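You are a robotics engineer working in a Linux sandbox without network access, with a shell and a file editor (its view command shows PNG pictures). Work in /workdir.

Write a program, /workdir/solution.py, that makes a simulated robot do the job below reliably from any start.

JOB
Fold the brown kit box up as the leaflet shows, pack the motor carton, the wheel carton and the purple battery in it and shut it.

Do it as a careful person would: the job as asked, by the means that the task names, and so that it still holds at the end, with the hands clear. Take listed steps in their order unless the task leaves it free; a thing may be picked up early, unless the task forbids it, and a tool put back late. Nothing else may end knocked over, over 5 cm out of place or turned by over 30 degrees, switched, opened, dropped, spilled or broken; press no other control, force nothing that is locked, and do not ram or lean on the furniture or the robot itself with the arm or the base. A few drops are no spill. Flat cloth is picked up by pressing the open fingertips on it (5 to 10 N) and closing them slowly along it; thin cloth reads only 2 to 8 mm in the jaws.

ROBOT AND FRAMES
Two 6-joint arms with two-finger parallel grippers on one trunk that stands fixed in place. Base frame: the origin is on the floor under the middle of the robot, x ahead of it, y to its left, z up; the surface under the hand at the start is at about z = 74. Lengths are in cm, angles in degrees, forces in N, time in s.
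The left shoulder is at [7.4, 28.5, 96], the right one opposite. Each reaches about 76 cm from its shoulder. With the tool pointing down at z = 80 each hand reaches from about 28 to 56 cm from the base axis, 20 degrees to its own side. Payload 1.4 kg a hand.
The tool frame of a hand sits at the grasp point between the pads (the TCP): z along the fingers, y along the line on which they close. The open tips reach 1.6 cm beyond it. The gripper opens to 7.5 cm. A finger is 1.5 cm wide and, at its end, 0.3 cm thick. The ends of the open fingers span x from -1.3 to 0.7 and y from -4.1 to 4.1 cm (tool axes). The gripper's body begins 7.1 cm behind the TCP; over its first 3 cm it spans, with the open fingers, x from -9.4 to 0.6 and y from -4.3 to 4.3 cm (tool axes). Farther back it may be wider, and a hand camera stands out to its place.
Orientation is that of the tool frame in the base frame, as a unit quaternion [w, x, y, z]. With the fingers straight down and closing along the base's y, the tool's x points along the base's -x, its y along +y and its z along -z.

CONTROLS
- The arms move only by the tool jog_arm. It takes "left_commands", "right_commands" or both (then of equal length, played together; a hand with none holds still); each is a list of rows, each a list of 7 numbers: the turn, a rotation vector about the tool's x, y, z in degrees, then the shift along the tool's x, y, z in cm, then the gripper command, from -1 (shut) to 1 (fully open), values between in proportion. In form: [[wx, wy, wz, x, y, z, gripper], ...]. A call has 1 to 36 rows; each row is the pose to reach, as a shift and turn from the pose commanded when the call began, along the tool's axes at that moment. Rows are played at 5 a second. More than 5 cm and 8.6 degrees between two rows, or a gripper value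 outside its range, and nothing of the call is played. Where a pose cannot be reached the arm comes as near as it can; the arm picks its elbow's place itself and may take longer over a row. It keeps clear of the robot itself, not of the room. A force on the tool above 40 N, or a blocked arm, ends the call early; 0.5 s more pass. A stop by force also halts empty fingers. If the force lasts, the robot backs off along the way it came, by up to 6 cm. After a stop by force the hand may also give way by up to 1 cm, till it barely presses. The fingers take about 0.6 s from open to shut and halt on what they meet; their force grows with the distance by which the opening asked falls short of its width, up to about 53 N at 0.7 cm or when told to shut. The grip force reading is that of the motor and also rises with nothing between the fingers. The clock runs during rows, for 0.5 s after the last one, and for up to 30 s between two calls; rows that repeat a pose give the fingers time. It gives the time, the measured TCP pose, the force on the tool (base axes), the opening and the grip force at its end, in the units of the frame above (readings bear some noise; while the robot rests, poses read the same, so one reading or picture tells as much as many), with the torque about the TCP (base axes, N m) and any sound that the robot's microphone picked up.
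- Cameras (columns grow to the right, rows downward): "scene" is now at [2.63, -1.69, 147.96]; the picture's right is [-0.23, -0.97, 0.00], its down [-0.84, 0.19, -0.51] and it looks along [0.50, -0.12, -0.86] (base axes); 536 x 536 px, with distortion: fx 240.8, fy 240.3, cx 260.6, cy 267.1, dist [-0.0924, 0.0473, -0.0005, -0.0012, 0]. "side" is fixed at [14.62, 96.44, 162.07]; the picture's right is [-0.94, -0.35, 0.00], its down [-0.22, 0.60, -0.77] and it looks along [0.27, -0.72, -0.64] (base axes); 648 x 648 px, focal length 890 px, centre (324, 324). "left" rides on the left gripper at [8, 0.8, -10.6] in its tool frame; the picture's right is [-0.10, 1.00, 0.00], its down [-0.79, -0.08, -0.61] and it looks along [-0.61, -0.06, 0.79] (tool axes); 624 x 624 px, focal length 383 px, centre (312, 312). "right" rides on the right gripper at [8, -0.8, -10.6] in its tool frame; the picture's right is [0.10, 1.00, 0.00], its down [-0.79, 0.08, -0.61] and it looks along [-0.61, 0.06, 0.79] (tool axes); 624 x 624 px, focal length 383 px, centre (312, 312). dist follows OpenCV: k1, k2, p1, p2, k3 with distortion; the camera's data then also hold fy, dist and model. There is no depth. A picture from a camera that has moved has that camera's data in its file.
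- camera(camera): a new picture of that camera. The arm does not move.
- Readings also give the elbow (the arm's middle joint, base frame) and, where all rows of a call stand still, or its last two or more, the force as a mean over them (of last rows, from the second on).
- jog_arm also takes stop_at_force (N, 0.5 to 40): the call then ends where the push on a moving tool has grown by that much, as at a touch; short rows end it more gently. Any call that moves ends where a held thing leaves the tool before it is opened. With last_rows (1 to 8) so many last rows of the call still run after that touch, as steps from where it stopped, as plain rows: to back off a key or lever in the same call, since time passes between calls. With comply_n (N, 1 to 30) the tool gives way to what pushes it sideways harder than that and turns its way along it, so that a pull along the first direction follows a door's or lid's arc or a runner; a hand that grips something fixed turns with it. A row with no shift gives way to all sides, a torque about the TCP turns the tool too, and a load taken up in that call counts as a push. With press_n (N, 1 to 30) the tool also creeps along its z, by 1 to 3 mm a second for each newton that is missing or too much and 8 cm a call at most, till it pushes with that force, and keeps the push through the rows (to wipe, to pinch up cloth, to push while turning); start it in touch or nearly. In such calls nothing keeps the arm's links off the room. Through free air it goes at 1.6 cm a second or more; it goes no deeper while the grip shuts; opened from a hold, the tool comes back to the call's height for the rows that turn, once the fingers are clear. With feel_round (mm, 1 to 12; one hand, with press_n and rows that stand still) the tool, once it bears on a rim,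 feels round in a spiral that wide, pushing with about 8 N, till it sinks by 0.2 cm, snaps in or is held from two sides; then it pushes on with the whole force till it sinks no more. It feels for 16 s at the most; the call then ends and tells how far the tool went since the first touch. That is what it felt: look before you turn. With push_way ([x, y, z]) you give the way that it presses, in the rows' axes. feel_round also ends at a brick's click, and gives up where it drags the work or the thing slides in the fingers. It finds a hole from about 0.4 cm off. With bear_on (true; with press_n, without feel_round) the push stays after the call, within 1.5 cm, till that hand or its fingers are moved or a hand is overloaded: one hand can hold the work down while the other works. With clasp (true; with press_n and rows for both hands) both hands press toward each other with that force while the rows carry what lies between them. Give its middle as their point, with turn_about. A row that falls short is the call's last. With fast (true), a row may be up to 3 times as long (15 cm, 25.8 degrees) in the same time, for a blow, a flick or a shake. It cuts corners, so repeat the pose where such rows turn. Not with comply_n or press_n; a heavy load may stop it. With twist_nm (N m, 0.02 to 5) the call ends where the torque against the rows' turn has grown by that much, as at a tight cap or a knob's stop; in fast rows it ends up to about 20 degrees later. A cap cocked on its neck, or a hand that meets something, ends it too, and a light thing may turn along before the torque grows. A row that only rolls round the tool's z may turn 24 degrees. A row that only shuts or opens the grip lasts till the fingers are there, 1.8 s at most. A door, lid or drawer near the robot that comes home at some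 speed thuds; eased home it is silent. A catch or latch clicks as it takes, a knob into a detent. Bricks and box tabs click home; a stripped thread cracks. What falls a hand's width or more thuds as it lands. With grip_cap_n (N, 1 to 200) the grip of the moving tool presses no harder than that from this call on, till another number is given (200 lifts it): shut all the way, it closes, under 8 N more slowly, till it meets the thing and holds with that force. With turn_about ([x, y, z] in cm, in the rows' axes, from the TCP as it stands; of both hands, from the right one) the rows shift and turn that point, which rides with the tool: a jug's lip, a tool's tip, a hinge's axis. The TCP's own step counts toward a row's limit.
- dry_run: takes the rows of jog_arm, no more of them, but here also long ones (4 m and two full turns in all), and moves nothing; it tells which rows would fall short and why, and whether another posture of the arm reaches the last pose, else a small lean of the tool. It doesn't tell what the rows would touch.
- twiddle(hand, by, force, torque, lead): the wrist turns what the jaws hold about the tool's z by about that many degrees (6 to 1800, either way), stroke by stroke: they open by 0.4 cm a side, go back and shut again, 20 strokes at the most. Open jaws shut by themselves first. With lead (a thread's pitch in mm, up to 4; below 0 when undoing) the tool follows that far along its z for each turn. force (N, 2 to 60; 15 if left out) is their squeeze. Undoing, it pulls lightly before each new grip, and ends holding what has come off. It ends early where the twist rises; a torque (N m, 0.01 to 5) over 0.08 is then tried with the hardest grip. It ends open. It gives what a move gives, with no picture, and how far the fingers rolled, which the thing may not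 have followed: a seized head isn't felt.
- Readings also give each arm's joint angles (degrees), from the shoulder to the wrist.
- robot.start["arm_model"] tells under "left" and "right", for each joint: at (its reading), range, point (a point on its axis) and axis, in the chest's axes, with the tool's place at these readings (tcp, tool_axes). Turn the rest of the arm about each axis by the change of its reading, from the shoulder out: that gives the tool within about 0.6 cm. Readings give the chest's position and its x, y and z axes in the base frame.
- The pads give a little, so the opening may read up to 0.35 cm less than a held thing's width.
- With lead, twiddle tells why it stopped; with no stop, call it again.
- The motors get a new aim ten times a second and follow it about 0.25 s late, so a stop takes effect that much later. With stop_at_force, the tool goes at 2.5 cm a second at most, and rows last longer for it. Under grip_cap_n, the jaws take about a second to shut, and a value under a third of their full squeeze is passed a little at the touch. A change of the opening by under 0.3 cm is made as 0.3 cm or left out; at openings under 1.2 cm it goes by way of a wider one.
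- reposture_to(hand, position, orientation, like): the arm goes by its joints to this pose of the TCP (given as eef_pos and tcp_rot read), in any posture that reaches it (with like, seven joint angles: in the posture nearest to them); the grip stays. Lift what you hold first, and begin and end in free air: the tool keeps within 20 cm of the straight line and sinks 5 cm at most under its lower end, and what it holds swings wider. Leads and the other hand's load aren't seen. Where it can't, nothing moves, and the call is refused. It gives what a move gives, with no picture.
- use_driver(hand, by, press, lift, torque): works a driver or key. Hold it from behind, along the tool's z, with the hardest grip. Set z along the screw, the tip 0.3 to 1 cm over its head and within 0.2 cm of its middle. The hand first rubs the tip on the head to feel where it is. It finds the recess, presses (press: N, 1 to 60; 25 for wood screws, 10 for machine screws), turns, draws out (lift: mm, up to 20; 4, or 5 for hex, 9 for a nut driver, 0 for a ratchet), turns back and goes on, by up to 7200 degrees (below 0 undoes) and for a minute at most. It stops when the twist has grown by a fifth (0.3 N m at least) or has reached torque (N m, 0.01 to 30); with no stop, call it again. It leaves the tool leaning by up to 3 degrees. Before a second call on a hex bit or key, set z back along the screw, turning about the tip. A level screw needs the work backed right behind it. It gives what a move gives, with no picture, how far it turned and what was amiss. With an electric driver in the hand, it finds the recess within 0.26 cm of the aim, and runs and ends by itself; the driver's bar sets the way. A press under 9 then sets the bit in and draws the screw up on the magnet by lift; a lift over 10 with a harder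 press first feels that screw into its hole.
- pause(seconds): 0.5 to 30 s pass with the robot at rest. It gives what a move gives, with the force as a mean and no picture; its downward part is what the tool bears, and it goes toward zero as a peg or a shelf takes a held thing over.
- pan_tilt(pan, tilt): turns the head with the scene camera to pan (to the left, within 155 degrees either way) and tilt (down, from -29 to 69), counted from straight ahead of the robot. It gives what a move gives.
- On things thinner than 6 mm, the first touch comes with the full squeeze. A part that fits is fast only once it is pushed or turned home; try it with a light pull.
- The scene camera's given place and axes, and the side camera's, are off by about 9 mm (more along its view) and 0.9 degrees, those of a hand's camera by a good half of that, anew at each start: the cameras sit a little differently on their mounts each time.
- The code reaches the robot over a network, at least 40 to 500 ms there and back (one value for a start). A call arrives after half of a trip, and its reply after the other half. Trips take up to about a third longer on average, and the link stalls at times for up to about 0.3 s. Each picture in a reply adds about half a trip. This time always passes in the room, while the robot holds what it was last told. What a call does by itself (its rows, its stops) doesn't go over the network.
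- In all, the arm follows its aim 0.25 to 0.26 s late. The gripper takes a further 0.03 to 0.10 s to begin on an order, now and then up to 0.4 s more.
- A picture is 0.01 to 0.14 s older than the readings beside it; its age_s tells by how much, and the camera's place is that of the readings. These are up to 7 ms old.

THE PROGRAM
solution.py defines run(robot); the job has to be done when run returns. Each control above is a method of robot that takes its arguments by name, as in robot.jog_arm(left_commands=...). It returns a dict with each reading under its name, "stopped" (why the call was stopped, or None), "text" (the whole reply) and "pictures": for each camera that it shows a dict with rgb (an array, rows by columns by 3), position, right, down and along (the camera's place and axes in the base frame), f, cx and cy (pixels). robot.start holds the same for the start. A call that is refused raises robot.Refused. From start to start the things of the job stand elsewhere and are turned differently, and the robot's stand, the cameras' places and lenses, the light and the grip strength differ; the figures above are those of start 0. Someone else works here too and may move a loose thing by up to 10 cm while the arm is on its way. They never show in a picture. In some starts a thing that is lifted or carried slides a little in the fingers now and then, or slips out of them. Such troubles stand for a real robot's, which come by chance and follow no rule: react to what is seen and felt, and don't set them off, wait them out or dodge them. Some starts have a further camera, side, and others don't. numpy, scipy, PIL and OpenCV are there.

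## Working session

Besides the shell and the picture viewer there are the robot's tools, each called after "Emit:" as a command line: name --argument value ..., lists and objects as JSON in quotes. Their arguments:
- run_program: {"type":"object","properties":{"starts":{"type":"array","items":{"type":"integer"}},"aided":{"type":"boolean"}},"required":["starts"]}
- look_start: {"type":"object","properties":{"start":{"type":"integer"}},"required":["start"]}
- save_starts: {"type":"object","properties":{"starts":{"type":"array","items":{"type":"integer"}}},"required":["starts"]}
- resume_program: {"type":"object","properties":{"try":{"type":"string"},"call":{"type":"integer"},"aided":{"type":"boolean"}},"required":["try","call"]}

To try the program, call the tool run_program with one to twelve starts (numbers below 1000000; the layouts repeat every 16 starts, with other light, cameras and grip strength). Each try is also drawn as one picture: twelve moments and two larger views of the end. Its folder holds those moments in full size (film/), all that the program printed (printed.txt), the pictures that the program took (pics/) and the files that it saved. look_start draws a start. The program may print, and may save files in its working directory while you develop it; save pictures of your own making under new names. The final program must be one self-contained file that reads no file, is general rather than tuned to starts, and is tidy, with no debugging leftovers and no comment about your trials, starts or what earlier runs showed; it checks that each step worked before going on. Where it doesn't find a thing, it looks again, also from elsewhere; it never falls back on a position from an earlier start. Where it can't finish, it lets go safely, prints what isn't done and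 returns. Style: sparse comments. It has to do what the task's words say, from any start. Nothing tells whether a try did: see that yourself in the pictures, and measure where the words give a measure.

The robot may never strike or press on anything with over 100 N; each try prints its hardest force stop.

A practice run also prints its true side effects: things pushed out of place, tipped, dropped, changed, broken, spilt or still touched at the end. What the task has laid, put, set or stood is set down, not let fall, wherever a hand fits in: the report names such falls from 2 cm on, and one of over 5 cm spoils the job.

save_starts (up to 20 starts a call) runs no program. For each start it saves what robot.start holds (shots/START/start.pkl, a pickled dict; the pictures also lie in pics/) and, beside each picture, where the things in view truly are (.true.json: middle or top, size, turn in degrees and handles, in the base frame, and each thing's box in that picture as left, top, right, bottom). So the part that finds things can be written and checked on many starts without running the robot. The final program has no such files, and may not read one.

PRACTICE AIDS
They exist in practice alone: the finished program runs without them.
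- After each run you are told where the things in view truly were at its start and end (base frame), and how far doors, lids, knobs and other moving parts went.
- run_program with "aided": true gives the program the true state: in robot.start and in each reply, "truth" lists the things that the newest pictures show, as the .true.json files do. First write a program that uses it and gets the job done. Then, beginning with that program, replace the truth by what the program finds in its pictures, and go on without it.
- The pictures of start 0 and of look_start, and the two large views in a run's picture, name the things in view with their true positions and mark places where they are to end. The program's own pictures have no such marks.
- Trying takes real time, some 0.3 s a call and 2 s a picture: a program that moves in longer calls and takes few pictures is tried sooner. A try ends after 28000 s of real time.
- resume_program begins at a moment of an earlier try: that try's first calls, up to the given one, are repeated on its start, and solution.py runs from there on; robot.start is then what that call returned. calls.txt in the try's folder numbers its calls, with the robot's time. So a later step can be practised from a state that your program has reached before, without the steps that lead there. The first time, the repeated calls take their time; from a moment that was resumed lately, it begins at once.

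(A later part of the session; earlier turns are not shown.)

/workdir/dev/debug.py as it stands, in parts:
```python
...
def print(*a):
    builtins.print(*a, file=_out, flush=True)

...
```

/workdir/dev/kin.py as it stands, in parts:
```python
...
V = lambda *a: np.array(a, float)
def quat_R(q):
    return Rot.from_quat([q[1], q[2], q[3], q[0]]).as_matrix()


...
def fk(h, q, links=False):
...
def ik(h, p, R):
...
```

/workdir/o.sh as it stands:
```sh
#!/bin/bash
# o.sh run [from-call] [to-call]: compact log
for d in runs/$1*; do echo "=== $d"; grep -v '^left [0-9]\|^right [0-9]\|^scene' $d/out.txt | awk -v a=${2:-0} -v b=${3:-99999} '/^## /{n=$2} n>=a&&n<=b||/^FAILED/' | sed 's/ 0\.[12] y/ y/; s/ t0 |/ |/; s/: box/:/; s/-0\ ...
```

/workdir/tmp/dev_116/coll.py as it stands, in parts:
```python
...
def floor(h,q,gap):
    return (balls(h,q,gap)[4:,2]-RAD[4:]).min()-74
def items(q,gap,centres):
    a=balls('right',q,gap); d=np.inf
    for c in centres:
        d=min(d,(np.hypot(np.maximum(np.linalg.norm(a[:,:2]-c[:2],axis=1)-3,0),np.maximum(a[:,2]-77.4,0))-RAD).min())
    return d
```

```bash
cd /workdir && ./o.sh 131; cat dev/sight.py
```

```text
=== runs/131_start8
[529 1315s] up: 0.6 -0.4 y-2 | BW 63 LID 61 FLAP 70 LBE 93 LLW 95 RLW 95 | l -0.1,7.0,10.4 e -0.1,-0.5,1.3 F 4,-9,-10 g 0/36 | r 1.7,-9.3,4.0 e 0.7,-0.4,-0.2 F -1,1,2 g 2.1/1
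[530 1318s] down: 2.5 -1.6 y-10 | BW 67 LID 60 FLAP 70 LBE 110 LLW 94 RLW 93 | l 3.7,5.1,10.5 e 3.7,1.8,1.7 F 3,-13,-14 g 0/36 | r 2.2,-10.5,3.6 e 1.2,-1.6,-0.6 F -1,4,0 g 2.1/2
FAILED the lid jammed ['exp:2105', 'shut_lid:1742']
[532 1324s] at failure: 1.0 0 y-5 | BW 29 LID 18 FLAP 70 LLW 93 | l 0.5,26.8,25.9 e 0.5,-0.1,-0.1 F -1,0,-1 g 0/36 | r -1.0,-13.1,10.8 e 0.3,0.2,0.3 F -0,-0,1 g 2.1/0


PARKED = {'left': Aim((27, 42, 98), DOWN, OPEN), 'right': Aim((27, -32, 98), DOWN, OPEN)}


class Box:
    """Where the box is believed to stand, and how far each panel is folded."""
    def __init__(s, *place):
        s.angles, s.tries, s.shoves = {n: 0.0 for n in NAMES[1:]}, collections.Counter(), 0
        s.move(*place)

    def move(s, x, y, yaw, tilt=0.0):
        """The tilt is about the front wall's foot."""
        s.place, s.tilt, s.R = V(x, y, yaw), tilt, rot(Z, yaw) @ rot(X, tilt)
        s.o = V(x, y, TABLE) + (s.R - rot(Z, yaw)) @ V(0, 8.8, 0)

    def moved(s, *place):
        other = Box(*place)
        other.angles, other.tries, other.shoves = dict(s.angles), s.tries, s.shoves
        return other

    def way_to(s, goal):
        here = V(*s.place, s.tilt)
        return [s.moved(*(here + (V(*goal, 0)[:4] - here) * t)) for t in np.linspace(0, 1, 6)[1:]]

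    def folded(s, angles):
        other = s.moved(*s.place, s.tilt)
        other.angles.update(angles)
        return other

    def outline(s):
        return placed(s.angles)[2] @ s.R.T + s.o

    def at(s, *uvw):
        return s.o + s.R @ np.ravel(uvw)

    def local(s, p):
        return (p - s.o) @ s.R

    def aim(s, p, R, gap=0.0, F=(0, 0, 0), at=TIP):
        return Aim(s.at(p), s.R @ R, gap, s.R @ F, at)


def off(box, goal, reach, turn):
    d = box.place - goal[:3]
    return np.hypot(*d[:2]) > reach or abs((d[2] + 180) % 360 - 180) > turn


def fit_blank(view, guesses, spread, sigmas):
    """The camera's pose over the flat blank: score, pose, and the information on shifts and turns about a point ahead of it."""
    best = None
    ahead = view.R[:, 2] * 15
    for x, y, yaw in guesses:
        B = rot(Z, yaw)
        pivot, arm, R = B.T @ (view.p + ahead - (x, y, TABLE)), -B.T @ ahead, B.T @ view.R
        state = lambda d: ([(pivot + d[:3] + turned(d[3:]) @ arm, turned(d[3:]) @ R)], {})
        d, info, _, (score,) = refine([view], state, np.zeros(6), spread, sigmas)
        if best is None or score.sum() > best[0].sum():
            best = score, state(d)[0][0], info
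    return best if len(best[0]) > 50 and best[0].mean() > 0.85 else None


def find_blank(body):
    """The flat blank as the scene camera places it, the view, and that camera's pose in the blank's frame."""
    for pan, tilt in ((None, None), (10, 55), (-10, 62), (25, 62)):
        if pan is not None:
            body.call('pan_tilt', pan=pan, tilt=tilt)
        view = body.view('scene')
        guesses = search(view, V(42, 8, TABLE), 26, np.arange(-180, 180, 2), 3)
        fit = fit_blank(view, guesses, V(3, 3, 1, 0.7, 0.7, 3), (2, 1.5, 1, 1))
        if fit:
            p, R = fit[1]
            yaw = rotvec(view.R @ R.T)[2]
            aside = rot(Z, yaw) @ (p - R[:, 2] * p[2] / R[2, 2])
            return Box(*(view.ground(view.K[:2, 2], TABLE) - aside)[:2], yaw), view, fit[1]
    raise Trouble('the flat box was not found')


def fingertips(arm, views):
    """The ends of the open fingers in the picture and on the tool. The hand is dark in every view, and is masked from now on."""
    red = np.max([cv2.GaussianBlur(v.rgb[..., 0].astype(np.float32), (0, 0), 0.5) for v in views], 0)
    arm.blind = cv2.dilate((red < 0.58 * np.median(red[:len(red) // 3])).astype(np.uint8), np.ones((11, 11))) > 0
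    ends, found = np.array([(0.5, s * (OPEN / 2 + 0.15), 1.55) for s in (-1, 1)]), []
    for corner in views[0].project(ends, views[0].eye).astype(int) - 40:
        w = cv2.resize(red[corner[1]:corner[1] + 90, corner[0]:corner[0] + 80], None, fx=4, fy=4, interpolation=cv2.INTER_CUBIC)
        dark = w < (np.percentile(w[200:], 5) + np.median(w[:200])) / 2
        labels = cv2.connectedComponents(cv2.morphologyEx(dark.astype(np.uint8), cv2.MORPH_OPEN, np.ones((9, 9))))[1]
        ys, xs = np.nonzero(labels == np.bincount(labels[-1], minlength=2)[1:].argmax() + 1)
        if not len(ys):
            raise Trouble('a fingertip does not show in its camera')
        found.append(corner + V(xs[ys < ys.min() + 16].mean() + 0.5, ys.min()) / 4 - 0.5)
    return np.array(found), ends


def survey_poses(arm, box, count):
    """Poses over the blank that differ widely in their joints, the first looking straight down."""
    poses = []
    for v, out, across, roll in itertools.product((-6, 8), (0.1, 0.5, 0.9), (-0.5, 0, 0.5), (-90, -45, 0, 45, 90)):
        target = box.at(0, v, 0)
        radial = unit(target - (6, 30 * SIDE[arm.name], TABLE))
        R = tool(radial * out + np.cross(Z, radial) * across - Z, rot(Z, roll) @ -radial)
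        aim = Aim(target - R[:, 2] * 11 / math.sqrt(-R[2, 2]) - R[:, 0] * 2, R, OPEN)
        parts = aim.p + np.array([(8, 0, -12), (-9, 0, -12), (0, 0, -20)]) @ R.T
        if arm.free(aim, 12) and parts[:, 0].min() > 24 and parts[:, 2].min() > TABLE + 10:
            poses.append((aim, arm.joints(aim), (R @ V(-0.3, 0, 0.95))[2]))
    if len(poses) < count:
        raise Trouble(f'the box is out of the {arm.name} hand\'s reach')
    chosen = [min(poses, key=lambda p: p[2])]
    while len(chosen) < count:
        chosen.append(max(poses, key=lambda p: min(np.linalg.norm((p[1] - c[1]) * (2, 2, 2, 1, 1, 0.6)) for c in chosen)))
    return [c[0] for c in chosen]


def adjust(body, box, rough, sightings, tips):
    """Fits the joints' errors, the cameras' mounts and the blank's place to all that was seen."""
    def misses(x):
        B, out = rot(Z, x[2]), [(x[:3] - rough) / (1.5, 1.5, 0.9)]
        for h, errors in zip(HANDS, x[3:].reshape(2, 12)):
            out.append(errors / np.repeat([3.5, 0.5, 0.5], [6, 3, 3]))
            for view, (p, R), weight in sightings[h]:
                P, C = view.arm.camera(view.q, view.eye, errors[:6], errors[6:])
                P, C = B.T @ (P - (*x[:2], TABLE)), B.T @ C
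                out.append(weight @ np.r_[P + 15 * C[:, 2] - p - 15 * R[:, 2], rotvec(C @ R.T)])
            if h in tips:
                view, pixels, ends = tips[h]
                out.append((view.project(ends, (view.eye[0] + errors[6:9], turned(errors[9:]) @ view.eye[1])) - pixels).ravel())
        return np.concatenate(out)
    x = np.concatenate([box.place] + [np.r_[a.offset, a.mount] for a in body.arm.values()])
    x = least_squares(misses, x, loss='soft_l1', f_scale=2.0, x_scale='jac', max_nfev=30).x
    box.move(*x[:3])
    for arm, errors in zip(body.arm.values(), x[3:].reshape(2, 12)):
        arm.offset, arm.mount = errors[:6], errors[6:]
        arm.aim = Aim(*fk(arm.name, arm.sent - arm.way * arm.slack + arm.sag + arm.offset), arm.aim.gap, at=np.zeros(3)).on(TIP)
    return misses(x)


def calibrate(body, box):
    rough, sightings, tips = box.place, {h: [] for h in HANDS}, {}
    for h, arm in body.arm.items():
        views = []
        for aim in survey_poses(arm, box, 10):
            body.swing(**{h: aim})
            view = body.view(h)
            views.append(view)
            fit = fit_blank(view, [box.place], V(1, 1, 1, 2, 2, 2), (6, 4, 3, 2, 1.5, 1)) if sightings[h] else None
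            fit = fit or fit_blank(view, search(view, box.o, 7, box.place[2] + np.arange(-12, 13, 1.5), 4), V(3, 3, 3, 6, 6, 3), (10, 8, 6, 4, 3, 2, 1.5, 1, 1))
            if fit:
                noise = np.linalg.inv(fit[2] + 1e-3 * np.eye(6)) + np.diag(np.repeat([0.12, 0.3], 3) ** 2)
                sightings[h].append((view, fit[1], np.linalg.cholesky(np.linalg.inv(noise)).T))
                if len(sightings[h]) >= 6:
                    tips[h] = (view, *fingertips(arm, views))
                m = adjust(body, box, rough, sightings, tips)
                print(h, len(fit[0]), round(fit[0].mean(), 2), 'rms', np.sqrt((m ** 2).mean()).round(2), arm.offset.round(1), arm.mount.round(2), box.place.round(2))  #DEV
            else: print(h, 'missed')  #DEV
            if h in tips:
                break
        else:
            raise Trouble(f'the {h} camera did not make out the flat box')
        body.swing(**{h: PARKED[h]})


class Table:
    """The x of the table's near edge and of the leaflet's foot, the y of its right end, and the places that other things cover."""
    ys = np.arange(-62, 66, 0.5)

    def __init__(s, view, box):
        P = np.stack(np.broadcast_arrays(*np.meshgrid(np.arange(12, 80, 0.5), s.ys), TABLE), -1)
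        red, blue = (view.sample(view.rgb[..., k].astype(np.float32), view.project(P)) + 8 for k in (0, 2))
        warm = 1 - blue / red
        usual = lambda a: np.median(a[(abs(P[..., 0] - box.o[0]) < 8) & (warm > 0.25)])
        wood = (warm > 0.7 * usual(warm)) & (red > 0.4 * usual(red))
        uncovered = (abs(box.local(P)[..., :2] - (0, 7.4)) > (15.5, 28)).any(-1) & (P[..., 1] > -42)
        rise = np.maximum(cv2.filter2D(red - blue, -1, V(-1, -1, 0, 1, 1)[None]), 0) * uncovered
        lines = itertools.product(np.arange(12, 56, 0.5), np.arange(-0.16, 0.161, 0.01))
        column, _ = max(lines, key=lambda l: rise[np.arange(len(s.ys)), np.round(l[0] + l[1] * (s.ys - 12)).astype(int)].sum())
        s.edge = max(P[0, 0, 0] + column / 2, STAND[0] + 6)
        bare = ((warm > 0.85 * usual(warm)) & wood & (P[..., 0] > s.edge)).sum(1) > 12
        s.end = s.ys[s.ys < -38][~bare[s.ys < -38]].max(initial=-62)
        beside = (P[..., 0] > s.edge + 1) & (abs(P[..., 1] - 5) < 41) & (abs(box.local(P)[..., :2] - (0, 7.4)) > (12, 25)).any(-1)
        solid = lambda mask: cv2.morphologyEx((mask & beside).astype(np.uint8), cv2.MORPH_OPEN, np.ones((3, 3))) > 0
        white = solid((warm < 0.7 * usual(warm)) & (blue > 1.3 * usual(blue)) & (P[..., 0] > 44))
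        s.things = P[solid(warm < 0.1) | white][:, :2]
        labels = cv2.connectedComponents(white.astype(np.uint8))[1]
        leaflet = labels == np.bincount(labels[white], minlength=2)[1:].argmax() + 1
        s.foot = cv2.erode(np.where(leaflet, P[..., 0], 200).min(1), np.ones((17, 1))).ravel()

    def clearance(s, points):
        """How far the points keep from a wall at the table's end and from the leaflet, which leans back and is 27 cm high."""
        x, y, z = (points - TABLE * Z).T
        return np.minimum(np.maximum((np.interp(y, s.ys, s.foot) - x) * 0.88 + z * 0.47, z - 27), y - s.end + 3)

    def gap(s, place, low, high):
        """How far the things keep from a rectangle in the frame of a box at that place; below zero if they reach into it."""
        q = (s.things - place[:2]) @ rot(Z, place[2])[:2, :2]
        return np.maximum(low - q, q - high).max(1).min(initial=9)

    def spot(s, box, x, y, near, low, high):
        """The place closest to (x, y) that lies `near` behind the edge and has the rectangle free; None if the box stands about as well."""
        def cost(p, spare=0.0):
            short = np.maximum(V(s.edge + near - p[0], -s.gap(p, low, high)) + spare, 0)
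            return ((p[0] - x) / 3) ** 2 + ((p[1] - y) / 3.5) ** 2 + (((p[2] + 180) % 360 - 180) / 5) ** 2 + (short * (short + 1.5)).sum()
        best = min((V(a, b, 0) for a in np.arange(32, 46.1, 0.5) for b in np.arange(4, 19.1, 0.5)), key=lambda p: cost(p, 0.6))
        return best if cost(box.place) > cost(best) + 1.5 + 1.5 * box.shoves ** 2 else None


def survey(body):
    """Finds the blank and draws it to where it will be folded; there it serves to calibrate the arms and the cameras."""
    for h in HANDS:
        body.settle(h, PARKED[h])
    for _ in range(12):
        box, view, _ = find_blank(body)
        body.use(Table(view, box))
        before, goal = box.place, tray_place(body, box)
        print('scene', before, goal)  #DEV
        try:
            if goal is not None and off(box, goal, 3, 9):
                drag(body, box, goal)
            else:
                calibrate(body, box)
                again, view, (p, R) = find_blank(body)
                if not off(again, before, 0.8, 1.5):
                    body.head = view.p, view.R = box.at(p), box.R @ R
                    body.use(Table(view, box))
                    return box
        except Trouble as why:
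            print(f'survey: {why}')
            body.recover()
        body.swing(**PARKED)
    raise Trouble('the flat box could not be brought into reach and measured')
```

```bash
cd /workdir && cat dev/coll.py && python3 - <<'E'
import sys; sys.path.insert(0,'/workdir/dev')
from kin import *
import coll,pickle
L,P,K=pickle.load(open('/workdir/runs/128_start2/log.pkl','rb'))
for n,c,r in L:
    if 112<=n<=130 and 'right_eef_pos' in r:
        p,R=np.array(r['right_eef_pos']),quat_R(r['right_tcp_rot']); q=ik('right',p,R)
        _,_,(sh,el,j4,w,R4)=fk('right',q,True)
        print(n,c,p.round(1),'cam',(p+R@V(8,0,-11)).round(1),'wrist',w.round(1),'j4',j4.round(1),'floor',round(coll.floor('right',q,r['right_finger_gap']),1),r['right_force'])
for k in K:
    if k['call']<160: print(k['call'],{n:t['centre'] for n,t in k['truth'].items() if n in('motor carton','blue parts tray','purple battery')})
E
```

```text
import numpy as np
from kin import *
_S=[('t',(0,0,0.5),1.0,1),('t',(-1.5,0,-3),1.8,1),('t',(-6,0,-6),2,1),('t',(-1,0,-6),2,1),('t',(-4.4,0,-9),4.5,0),('t',(-4.4,0,-13),3.5,0),('t',(8,0,-11),3,0),('t',(3,0,-11),2,0),('t',(7,0,-14),2,0),
   ('4',(7.4,0,0),3.7,0),('4',(7.4,0,5.5),4.0,0),('4',(0,2,0),4.1,0),('4',(0,-2,0),4.1,0),('4',(3.5,0,4),3.7,0),('f',(-6,0,0),3,0),('f',(-12,0,0),3,0),('f',(-18,0,0),3,0),('f',(-24.5,0,-6),4.5,0)]
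_S=[(k,c,r,sg*f) for k,c,r,f in _S for sg in ((1,-1) if f else (1,))]
RAD=np.array([s[2] for s in _S])
def balls(h,q,gap):
    p,R,(sh,el,j4,w,R4)=fk(h,q,True); R3=R4@rot(Y,-q[3])
    return np.array([p+R@(V(*c)+Y*f*gap/2) if k=='t' else j4+R4@V(*c) if k=='4' else j4+R3@V(*c) for k,c,_,f in _S])
def apart(ql,qr,gl,gr):
    a,b=balls('left',ql,gl),balls('right',qr,gr)
    return (np.linalg.norm(a[:,None]-b[None],axis=2)-RAD[:,None]-RAD[None]).min()
def plate(h,q,gap):
    a=balls(h,q,gap)[:-2]; d=np.maximum(np.maximum(a-(16,45,89.3),V(-20,-45,83)-a),0)
    return (np.linalg.norm(d,axis=1)-RAD[:-2]).min()
def floor(h,q,gap):
    return (balls(h,q,gap)[4:,2]-RAD[4:]).min()-74
def items(q,gap,centres):
    a=balls('right',q,gap); d=np.inf
    for c in centres:
        d=min(d,(np.hypot(np.maximum(np.linalg.norm(a[:,:2]-c[:2],axis=1)-3,0),np.maximum(a[:,2]-77.4,0))-RAD).min())
    return d
112 jog_arm [31.5  0.6 95.6] cam [ 29.5  -6.9 106.8] wrist [ 31.    5.6 112.1] j4 [ 31.    5.5 119.5] floor 25.2 [4.2, 6.1, 1.0]
115 jog_arm [31.4  0.6 95.7] cam [ 29.4  -6.9 106.9] wrist [ 31.    5.6 112.1] j4 [ 31.    5.5 119.5] floor 25.2 [3.9, 5.0, 1.1]
116 jog_arm [29.7 11.5 83.5] cam [30.6 -1.6 87.1] wrist [30.1  4.6 99.2] j4 [ 27.8   1.3 105.5] floor 10.1 [4.9, 4.9, -1.4]
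117 jog_arm [29.4 11.2 76.4] cam [30.3 -1.8 80.2] wrist [29.9  4.6 92.2] j4 [27.7  1.4 98.6] floor 3.2 [0.6, 0.6, 2.3]
118 jog_arm [29.5 11.4 76.4] cam [30.4 -1.7 80. ] wrist [29.9  4.5 92.1] j4 [27.7  1.3 98.4] floor 3.0 [0.5, -0.8, 3.1]
119 jog_arm [30.8 11.5 76.9] cam [31.7 -1.6 80.6] wrist [31.1  4.7 92.7] j4 [28.8  1.6 99. ] floor 3.6 [-4.0, -2.7, 2.6]
120 jog_arm [30.8 11.5 76.9] cam [31.7 -1.6 80.6] wrist [31.1  4.7 92.7] j4 [28.8  1.6 99. ] floor 3.6 [-2.6, -2.4, 1.7]
121 jog_arm [32.7 14.3 76. ] cam [33.3  0.8 77.6] wrist [44.8  4.9 83.8] j4 [43.5  3.7 91. ] floor 0.6 [-7.3, -1.2, 9.4]
122 pause [32.7 14.  75.8] cam [33.2  0.5 77.5] wrist [45.   4.4 83.1] j4 [43.8  3.4 90.3] floor 0.5 [-4.5, -0.4, 6.5]
123 jog_arm [30.7 11.4 77. ] cam [31.3 -1.7 80.8] wrist [31.1  4.6 92.8] j4 [28.9  1.5 99.2] floor 3.8 [-4.1, -3.7, 2.4]
124 jog_arm [30.8  7.9 82.3] cam [31.7 -5.2 85.9] wrist [31.1  0.9 98. ] j4 [ 28.7  -2.1 104.4] floor 8.9 [2.7, 4.3, -1.6]
125 jog_arm [30.8  5.1 85.5] cam [31.7 -8.1 88.9] wrist [ 31.   -2.  101.1] j4 [ 28.5  -4.8 107.5] floor 11.9 [2.0, 5.5, -1.4]
126 jog_arm [43.6  0.2 95.6] cam [ 42.2  -8.7 105.8] wrist [ 40.1   3.2 112.1] j4 [ 39.    2.2 119.4] floor 24.8 [-6.0, -4.3, -2.3]
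130 jog_arm [31.8  0.4 95.6] cam [ 30.   -6.9 107. ] wrist [ 31.7   5.6 112. ] j4 [ 31.7   5.7 119.4] floor 25.2 [4.5, 5.3, 0.8]
49 {'motor carton': [49.7, -8.0, 75.9], 'purple battery': [49.3, -23.0, 75.2]}
62 {'motor carton': [49.7, -8.0, 75.9], 'purple battery': [49.3, -23.0, 75.2]}
80 {'motor carton': [49.7, -8.0, 75.9], 'purple battery': [49.3, -23.0, 75.2]}
101 {'motor carton': [49.7, -8.0, 75.9], 'purple battery': [49.3, -23.0, 75.2]}
114 {'motor carton': [49.7, -8.0, 75.9], 'purple battery': [49.3, -23.0, 75.2]}
132 {'motor carton': [53.0, -8.1, 75.9], 'purple battery': [50.3, -22.8, 75.2]}
148 {'motor carton': [53.0, -8.1, 75.9], 'purple battery': [50.3, -22.8, 75.2]}
```

```bash
cd /workdir && cat dev/look.py dev/item.py && sed -n 1,60p dev/see.py
```

```text
WAYS = 12


def line_maps(view):
    """Per direction, the log odds that an edge of the model belongs at each pixel: a tolerant map and a sharp one."""
    stroke, tolerances = (2.9, (6, 3)) if view.arm else (1.8, (2, 1))
    g = cv2.GaussianBlur(view.grey, (0, 0), 0.9)
    gx, gy, xx, xy, yy = (cv2.Sobel(g, -1, *d, ksize=3) for d in ((1, 0), (0, 1), (2, 0), (1, 1), (0, 2)))
    free, maps = view.free.astype(np.float32), []
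    blur = lambda a, sigma: cv2.blur(cv2.blur(a, (int(1.2 * sigma) * 2 + 1,) * 2), (int(1.2 * sigma) * 2 + 1,) * 2)
    cover = {sigma: blur(free, sigma) + 1e-3 for sigma in (16, *tolerances)}
    mean = lambda a, sigma: blur(a * free, sigma) / cover[sigma]
    u, v = np.mgrid[-5:6, -5:6][::-1]
    for way in np.arange(WAYS) * np.pi / WAYS:
        c, s = math.cos(way), math.sin(way)
        kernel = np.exp(-0.5 * ((u * c + v * s) / stroke) ** 2 - 0.5 * ((v * c - u * s) / 0.4) ** 2).astype(np.float32)
        kernel *= kernel > 0.1
        along = lambda a: cv2.filter2D(cv2.filter2D(a, -1, kernel), -1, kernel) / kernel.sum() ** 2
        strength = cv2.magnitude(along(c * gy - s * gx) / 2, np.maximum(along(s * s * xx - 2 * s * c * xy + c * c * yy), 0) * 1.5)
        strength = np.maximum(strength - 0.35 * abs(along(c * gx + s * gy)), 0) / 0.05
        odds = 1 - 1 / (1 + strength * strength * strength)
        usual = mean(odds, 16) + 0.08
        maps.append([np.log(0.45 + mean(odds, t) / usual) * free for t in tolerances])
    return np.array(maps).swapaxes(0, 1)


def lookup(view, maps, ends):
    """What the maps give for pieces of edge, from their two ends in the camera's frame."""
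    a, b = (q[..., :2] / np.maximum(q[..., 2:], 1) * view.K.diagonal()[:2].astype(q.dtype) for q in ends)
    d, at = b - a, ((a + b) / 2 + view.K[:2, 2] + 0.5).astype(int)
    way = np.round(np.arctan2(d[..., 1], d[..., 0]) * (WAYS / np.pi)).astype(int) % WAYS
    within = ((at >= 0) & (at < maps.shape[:0:-1])).all(-1)
    at *= within[..., None]
    return maps[way, at[..., 1], at[..., 0]] * within * np.minimum(np.hypot(d[..., 0], d[..., 1]) / 11, 1)


def pieces(angles):
    """The panels' frames, and the middle and half length of each piece of edge."""
    F, middles, halves = frames(angles), [], []
    shape = np.broadcast_shapes(*map(np.shape, angles.values()))
    for k, (R, t) in enumerate(F.values()):
        R = np.broadcast_to(R, shape + (3, 3)).swapaxes(-1, -2)
        middles.append(SITE_AT[SITE_PANEL == k] @ R + t[..., None, :])
        halves.append(SITE_HALF[SITE_PANEL == k] @ R)
    return F, np.concatenate(middles, -2), np.concatenate(halves, -2)


def rate(views, poses, angles, level):
    """How well the views show the box with these angles, which may be arrays of guesses."""
    F, P, half = pieces(angles)
    fit = sum((lookup(v, v.maps[level], [(P + s * half - p) @ R for s in (-1, 1)]) * ~hidden(F, p, P)).sum(-1) for v, (p, R) in zip(views, poses))
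    return fit + 20 * np.minimum(P[..., 2].min(-1) + 0.5, 0)


def sweep(views, box, reach, step, turns, level, count=1):
    """The likeliest places of the box around its present one."""
    F, P, half = pieces(box.angles)
    axis = np.arange(-reach, reach + 0.01, step)
    shifts = np.array(list(itertools.product(axis, axis, [0])))
    fits = np.zeros((len(turns), len(shifts)))
    for view in views:
        shown = np.flatnonzero(~hidden(F, box.local(view.p), P))[::1 + (len(shifts) > 200)]
        for fit, turn in zip(fits, turns):
            b = box.moved(*(box.place + (0, 0, turn)), box.tilt)
            ends = [((P[shown] + s * half[shown]) @ b.R.T + b.o - view.p) @ view.R for s in (-1, 1)]
            fit += lookup(view, view.maps[level], [q.astype(np.float32) + (shifts @ view.R).astype(np.float32)[:, None] for q in ends]).sum(1)
    places = (box.place + shifts + np.reshape(turns, (-1, 1, 1)) * Z).reshape(-1, 3)
    fits, best = fits.ravel(), []
    for _ in range(count):
        best.append(places[fits.argmax()])
        fits[(abs(places - best[-1]) < (2.5, 2.5, 7)).all(1)] = -np.inf
    return best


RANGES = {'side': (0, 126), 'ear': (-56, 126), 'front wall': (0, 91), 'wall top': (0, 91), 'inner wall': (0, 101),
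          'back wall': (-8, 91), 'lid': (-20, 97), 'flap': (-56, 121), 'wing': (-8, 121)}
RANGES = {n: next(r for k, r in RANGES.items() if n.endswith(k)) for n in NAMES[1:]}


def seen_from(views, box):
    return [(box.local(v.p), box.R.T @ v.R) for v in views]


def surprise(expected, angles):
    """The cost of angles that lie far from all that are expected."""
    values, weight = expected
    return weight * np.log1p((np.abs(np.subtract.outer(angles, values)).min(-1) / 7) ** 2)


def bend(views, box, expected, level):
    """Tries each crease over its whole range, and chained ones in pairs; an angle that is not expected has to show clearly."""
    poses = seen_from(views, box)
    pairs = [p for p in (('back wall', 'lid'), ('front wall', 'wall top'), ('wall top', 'inner wall')) if set(p) <= set(expected) and not level]
    for names in pairs + [(n,) for n in expected]:
        axes = [np.arange(*RANGES[n], 6 if len(names) == 2 else 4 - level) for n in names]
        if len(names) == 2:
            axes = [a[surprise(expected[n], a) < 5.6] for a, n in zip(axes, names)]
        guesses = dict(zip(names, (g.ravel() for g in np.meshgrid(*(np.r_[a, box.angles[n]] for a, n in zip(axes, names))))))
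        fit = rate(views, poses, {**box.angles, **guesses}, level) - sum(surprise(expected[n], a) for n, a in guesses.items())
        box.angles.update({n: a[fit.argmax()] for n, a in guesses.items()})


def polish(views, box, loose, sigmas):
    """Fits place and angles to the edges, allowing for small errors in the cameras' poses. Returns the scores and those poses."""
    n = 3 + len(loose)

    def state(x):
        b = box.moved(*x[:3], box.tilt)
        return ([(p + d[:3], R @ turned(d[3:])) for (p, R), d in zip(seen_from(views, b), x[n:].reshape(-1, 6))],
                {**box.angles, **dict(zip(loose, x[3:]))})
    x = np.r_[box.place, [box.angles[k] for k in loose], np.zeros(6 * len(views))]
    spread = np.concatenate([(1, 1, 3), [3] * len(loose), *[np.repeat((0.15 if v.arm else 0.3, 0.3), 3) for v in views]])
    x, info, _, scores = refine(views, state, x, spread, sigmas)
    box.move(*x[:3], box.tilt)
    box.angles.update(zip(loose, x[3:]))
    return scores, state(x)[0]


def perceive(views, box, expected, reach=12, turn=15):
    """The state of the box that fits the views best, searched for around the given one, and how well its edges show."""
    for v in views:
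        v.maps = line_maps(v)
    found = []
    for place in sweep(views, box, reach, 1.0, np.arange(-turn, turn + 1, 3), 0, 2):
        b = box.moved(*place)
        b.move(*sweep(views, b, 1.5, 0.5, np.arange(-3, 3.1, 1.5), 0)[0])
        bend(views, b, expected, 0)
        b.move(*sweep(views, b, 0.75, 0.25, np.arange(-2, 2.1, 1), 1)[0])
        found.append((rate(views, seen_from(views, b), b.angles, 1) - sum(surprise(e, b.angles[n]) for n, e in expected.items()), len(found), b))
    b = max(found)[2]
    bend(views, b, expected, 1)
    scores, poses = polish(views, b, list(expected), (4, 3, 2, 1.5, 1))
    return b, np.concatenate(scores).mean()


def expectations(box, before, trouble):
    """For each crease that can move: its angles before and after the step, and how much it takes to believe another."""
    loose = [n for n in box.angles if ('lid' not in n if before['inner wall'] < 85 else n not in LOCKED)]
    return {n: ((before[n], box.angles[n]), 1.5 if before[n] != box.angles[n] else 2.5 if trouble else 4.5) for n in loose}


def overlook(box, hand, x=-7):
    """A place above the box from which the hand's camera looks along it."""
    height = max(TABLE + 20, box.outline()[:, 2].max() + 7) if hand == 'left' else TABLE + 20
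    y = box.place[1] + 17 * SIDE[hand] + 2 + 10 * (hand == 'left' and x > 0 and box.angles['inner wall'] > 85)
    return Aim((min(box.place[0] + x, 47 + 2 * SIDE[hand]), y, height), tool(V(0.1, 0, -1), V(x / 50, SIDE[hand], 0)), OPEN)


def take_views(body, box, stations):
    low = {h: arm.aim.eased() for h, arm in body.arm.items() if arm.aim.p[2] < TABLE + 9}
    if low:
        body.go(**{h: aim.shifted(0, 3 * SIDE[h], TABLE + 10 - aim.p[2]) for h, aim in low.items()})
    views = []
    for x in stations:
        body.swing(**{h: overlook(box, h, x) for h in HANDS})
        views += [body.view(camera) for camera in HANDS + ('scene',) * (not views)]
    return views


def look(body, box, before, trouble):
    """Brings the belief about the box up to date. Where it fits poorly or stands far off, the hands look again from elsewhere."""
    expected = expectations(box, before, trouble)
    for stations, reach, turn in ((5, -7), 12, 15), ((3, -4), 14, 36), ((7, -9), 24, 72):
        try:
            views = take_views(body, box, stations)
        except Trouble as why:
            print(f'look: {why}')
            body.recover()
            continue
        found, quality = perceive(views, box, expected, reach, turn)
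        note_look(body, box, found, quality, views)  #DEV
        near = not off(found, box.place, 5, 12)
        if quality > 0.7:
            box.move(*found.place)
            box.angles = found.angles
        if quality > (0.95 if reach < 13 else 0.7) and (near or reach > 20):
            return views
        expected = {n: ((*values, box.angles[n]), min(weight, 1.5)) for n, (values, weight) in expected.items()}
    raise Trouble('the box could not be made out')


ITEMS = {'motor carton': (6.2, 3.2, 3.0), 'wheel carton': (4.4, 4.4, 2.4), 'purple battery': (4.8, 2.6, 1.7)}
CUBE = np.array(list(itertools.product((-0.5, 0.5), (-0.5, 0.5), (0, 1))))


def hues(view):
    """How much redder and bluer than the wood each pixel is, and where the colour of each thing shows."""
    c = np.log(cv2.GaussianBlur(view.rgb.astype(np.float32), (0, 0), 1.1 if view.arm else 0.7) + 8)
    hue = c[..., ::2] - c[..., 1:2]
    red, blue = np.moveaxis(hue - np.median(hue[view.free > 0], 0), 2, 0)
    masks = (red > 0.33) & (blue < 0.45), (blue < -0.4) & (abs(red) < 0.17), (blue > 0.48) & (red > -0.15)
    return red, blue, {name: mask & ~view.blind for name, mask in zip(ITEMS, masks)}


def hull(shape, points):
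    return cv2.fillConvexPoly(np.zeros(shape, np.uint8), cv2.convexHull(np.round(points * 8).astype(np.int32)), 1, shift=3)


class Item:
    """A thing to pack: its length, width and height as it lies, the middle of its underside, and its turn."""
    def __init__(s, name):
        s.name, s.size, s.foot, s.yaw, s.laid = name, V(*ITEMS[name]), None, 0.0, False

    def __str__(s):
        return s.name

    def corners(s):
        return s.foot + CUBE * s.size @ rot(Z, s.yaw).T

    def top(s):
        return s.foot + np.array(list(itertools.product(*[np.linspace(-0.5, 0.5, 6)] * 2, [1]))) * s.size @ rot(Z, s.yaw).T

    def packed(s, box):
        """Whether it was set down in the box, clear of where wings and flap go; after some tries it is enough that it lies inside."""
        lenient = box.tries['pack ' + s.name] > 3
        return s.foot is not None and (s.laid or lenient) and (abs(box.local(s.corners())[:, :2] - (0, 0.4)) < V(7.9, 7) + lenient).all()

    def patch(s, view, mask, table):
        """The middle of the largest patch of its colour on the table, if there is one."""
        P = np.stack(np.broadcast_arrays(*np.meshgrid(np.arange(table.edge - 2, 76, 0.25), np.arange(table.end - 3, 48, 0.25)), TABLE + 2), -1)
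        shown = view.sample(mask.astype(np.float32), view.project(P)) * ((P - view.p) @ view.R[:, 2] > 5)
        dense = cv2.GaussianBlur(shown, (0, 0), 7)
        if dense.max() > 0.05:
            near = P[(shown > 0.3) & (np.linalg.norm(P - P.reshape(-1, 3)[dense.argmax()], axis=2) < 7)]
            return np.percentile(near, (3, 97), axis=0).mean(0) if len(near) else None

    def fit(s, view, table):
        """Fits its outline to what differs from the surroundings in a view: how fully that fills it, its place and its size."""
        red, blue, masks = hues(view)
        point = s.patch(view, masks[s.name], table)
        coloured = point is not None
        if not coloured:
            point = s.foot
        if point is None or (point - view.p) @ view.R[:, 2] < 12:
            return 0, None, None
        around = lambda r: view.project(V(*point[:2], TABLE) + CUBE * (2 * r, 2 * r, 3))
        low, high = around(6).min(0).astype(int), around(6).max(0).astype(int)
        pixels = np.stack(np.meshgrid(*map(np.arange, low, high)), -1)
        crop = lambda image: view.sample(image.astype(np.float32), pixels)
        bins = tuple(np.clip((crop(c) + 1.6) * 25, 0, 79).astype(int) for c in (red, blue))
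        shown = crop(np.ones_like(red) * ~view.blind)
        ring = shown * (hull(shown.shape, around(3.8) - low) == 0)
        usual = np.zeros((80, 80))
        np.add.at(usual, bins, ring / max(ring.sum(), 1))
        odds = np.clip(np.log(0.004 / (cv2.GaussianBlur(usual, (0, 0), 0.8)[bins] + 1e-9)), -0.8, 0.8) * shown
        odds[crop(sum(masks.values())) > 0] = -1
        own = np.argwhere((cv2.morphologyEx(crop(masks[s.name]), cv2.MORPH_OPEN, np.ones((2, 2))) > 0) & (hull(shown.shape, around(5) - low) > 0))
        if len(own):
            odds[hull(odds.shape, own[:, ::-1]) > 0] = 1

        def cover(x, size):
            corners = view.project(V(*x[:2], TABLE + CARD) + CUBE * size @ rot(Z, 20 * x[2]).T) - low
            return hull(odds.shape, corners) + 2 * hull(odds.shape, corners[1::2])
        cost = lambda x, size: -(odds * cover(x, size)).sum()
        a, b, c = ITEMS[s.name]
        fits = []
        for size, share in (V(a, b, c), 1), (V(a, c, b), 0.9), (V(b, c, a), 0.85):
            for x in sorted((V(*point[:2], turn) for turn in np.arange(0, 9, 0.75)), key=lambda x: cost(x, size))[:3]:
                fit = minimize(cost, x, (size,), 'Nelder-Mead', options=dict(initial_simplex=x + 0.8 * np.eye(4, 3), xatol=0.04, fatol=np.inf))
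                fits.append((fit.fun * share, len(fits), fit.x, size))
        _, _, x, size = min(fits)
        fill = -cost(x, size) / max(cover(x, size).sum(), 1)
        return (max(fill, 0.05) if coloured else fill * (fill > 0.5)) * (1 if view.arm else 0.6), x, size

    def sight(s, views, table):
        """Takes its place from the view that shows it best, and tells how well that is. A poor view only counts if it has moved."""
        fill, x, size = max((s.fit(view, table) for view in views), key=lambda found: found[0])
        note_item(s, fill, x, size, views)  #DEV
        if fill > 0.4 or fill and (s.foot is None or np.linalg.norm(x[:2] - s.foot[:2]) > 3.5):
            s.foot, s.yaw, s.size = V(*x[:2], TABLE + CARD), 20 * x[2], size
        return fill

class View:
    """A picture with its camera; R holds the camera's right, down and along as columns."""
    def __init__(s, pic):
        s.rgb = pic['rgb']
        s.p, s.R = np.array(pic['position'], float), np.array([pic['right'], pic['down'], pic['along']], float).T
        s.K = np.array([[pic['f'], 0, pic['cx']], [0, pic.get('fy', pic['f']), pic['cy']], [0, 0, 1]], float)
        if 'dist' in pic:
            s.rgb = cv2.undistort(s.rgb, s.K, np.array(pic['dist'], float))
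        c = cv2.GaussianBlur(s.rgb.astype(np.float32), (0, 0), 0.6)
        s.grey = np.log(c[..., :2].mean(2) + 10)
        s.free = np.ones(s.grey.shape, np.uint8)

    def project(s, P, pose=None):
        p, R = pose or (s.p, s.R)
        q = (P - p) @ R
        return q[..., :2] / np.maximum(q[..., 2:], 1e-3) * s.K.diagonal()[:2] + s.K[:2, 2]

    def ground(s, uv, z):
        d = np.concatenate([(uv - s.K[:2, 2]) / s.K.diagonal()[:2], np.ones_like(uv[..., :1])], -1) @ s.R.T
        return s.p + d * (z - s.p[2]) / d[..., 2:]

    def sample(s, image, uv):
        flat = uv.reshape(len(uv), -1, 2).astype(np.float32)
        return cv2.remap(image, flat, None, cv2.INTER_LINEAR, borderMode=cv2.BORDER_CONSTANT).reshape(uv.shape[:-1])


def placed(angles):
    F = frames(angles)
    R = np.array([F[n][0] for n in NAMES])[SITE_PANEL]
    t = np.array([F[n][1] for n in NAMES])[SITE_PANEL]
    return F, R, np.einsum('nij,nj->ni', R, SITE_AT) + t


class Edges:
    """How well the picture shows each piece of edge, at offsets across its expected place."""
    def __init__(s, view, pose, angles, reach, which=None):
        eye = pose[0]
        F, R, P = placed(angles)
        half, up = np.einsum('nij,nj->ni', R, SITE_HALF), R[:, :, 2]
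        out = np.cross(half, up)
        out /= np.linalg.norm(out, axis=1, keepdims=True)
        look = eye - P
        face = np.sign((look * up).sum(1))
        crease = SITE_CHILD >= 0
        bend = np.array([angles.get(n, 0.0) for n in NAMES])[SITE_CHILD] * crease
        shows = ~crease & ((look * out).sum(1) > 0)
        s.lift = np.where(shows, 0, face * CARD / 2)[:, None] * up
        s.lift -= (crease * face * CARD / 2 * np.tan(np.radians(np.clip(bend, 0, 100)) / 2))[:, None] * out
        P = P + s.lift
        uv = view.project(P, pose)
        along = (view.project(P + half, pose) - view.project(P - half, pose)) / 2
        length = np.linalg.norm(along, axis=1)
        normal = along[:, ::-1] * [-1, 1] / (length[:, None] + 1e-6)
        across = lambda d: abs(((view.project(P + d, pose) - uv) * normal).sum(1))
        width = np.where(crease, across(0.3 * out), shows * across(CARD / 2 * up))
        ok = (((P - eye) @ pose[1][:, 2]) > 4) & (length > 1.5) & (view.sample(view.free, uv) > 0)
        ok &= ~crease | (abs((look * up).sum(1)) > 0.15 * np.linalg.norm(look, axis=1))
        if which is not None:
            ok &= which
```

```bash
cd /workdir && ls && wc -l dev/*.py | tail -30 && cat mk.py mocks.sh o.sh
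```

```text
dev
mk.py
mocks.sh
o.sh
pics
runs
shots
show.sh
solution.py
start0
tmp
    12 dev/e53.py
     3 dev/e54.py
     3 dev/e55.py
    19 dev/e56.py
     3 dev/e57.py
    24 dev/e58.py
    20 dev/e59.py
    33 dev/e6.py
    23 dev/e60.py
    15 dev/e61.py
    24 dev/e62.py
     3 dev/e63.py
    26 dev/e7.py
    28 dev/e8.py
    34 dev/e9.py
    21 dev/geo.py
    92 dev/item.py
   599 dev/job.py
   104 dev/kin.py
    18 dev/kin_test.py
    54 dev/lib.py
   181 dev/look.py
    93 dev/main.py
    65 dev/mock.py
    84 dev/model.py
    16 dev/mont.py
    93 dev/pack.py
   168 dev/see.py
   229 dev/sight.py
  4042 total
#!/usr/bin/env python3
# mk.py exp.py [run checkpoint]
import sys, base64, zlib, glob, os, pickle
mods=[m for m in ('kin','model','see','body','sight','look','item','job','pack','main','debug') if os.path.exists(f'/workdir/dev/{m}.py')]
s=''.join(open(f'/workdir/dev/{m}.py').read() for m in mods)+'\n\n'+open(f'/workdir/dev/{sys.argv[1]}.py').read()
if len(sys.argv)>2:
    d=glob.glob(f'/workdir/runs/{sys.argv[2]}*')[0]; k=sys.argv[3]; raw=open(f'{d}/cp_{k}.pkl','rb').read() if os.path.exists(f'{d}/cp_{k}.pkl') else pickle.load(open(f'{d}/cps.pkl','rb'))[int(k) if k.isdigit() else k]
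    n=int(d.split('start')[1])
    s+=f'\nSAVED={base64.b64encode(zlib.compress(raw))!r}\nHAS_SIDE={os.path.exists(d+"/pics/000_side.png") or os.path.exists(f"/workdir/shots/{n}/pics/000_side.png")}\n'
    print('resume',os.path.basename(d),pickle.loads(raw)['calls'])
open('/workdir/solution.py','w').write(s)
#!/bin/bash
one() { n=$1; { echo -n "== $n "; OMP_NUM_THREADS=1 OPENBLAS_NUM_THREADS=1 python3 dev/mock.py $n 2>&1 | cut -c1-150; grep -o 'wing place.*\]\|over 1..' tmp/mock$n/out.txt | uniq | tr '\n' ';'; echo; } | sed 's/arms.sent.plate.table.joint.endlag.items//' > tmp/m_$n.txt; }
export -f one; L=${@:-0 1 2 3 4 5 6 7 8 9 10 11 12 13 14 15}
cp solution.py tmp/sol_mock.py; export SOL=/workdir/tmp/sol_mock.py
echo $L | tr ' ' '\n' | xargs -P 2 -I{} bash -c 'one {}'
for n in $L; do cat tmp/m_$n.txt; done > tmp/m.txt; grep -v '  near' tmp/m.txt | cut -c1-230
#!/bin/bash
# o.sh run [from-call] [to-call]: compact log
for d in runs/$1*; do echo "=== $d"; grep -v '^left [0-9]\|^right [0-9]\|^scene' $d/out.txt | awk -v a=${2:-0} -v b=${3:-99999} '/^## /{n=$2} n>=a&&n<=b||/^FAILED/' | sed 's/ 0\.[12] y/ y/; s/ t0 |/ |/; s/: box/:/; s/-0\.0/0/g; s/\b0\.0/0/g; s/, approached as far as the arm can//; s/; the commanded pose.*//' | cut -c1-${W:-190}; tail -3 $d/printed.txt | cut -c1-200; done
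```

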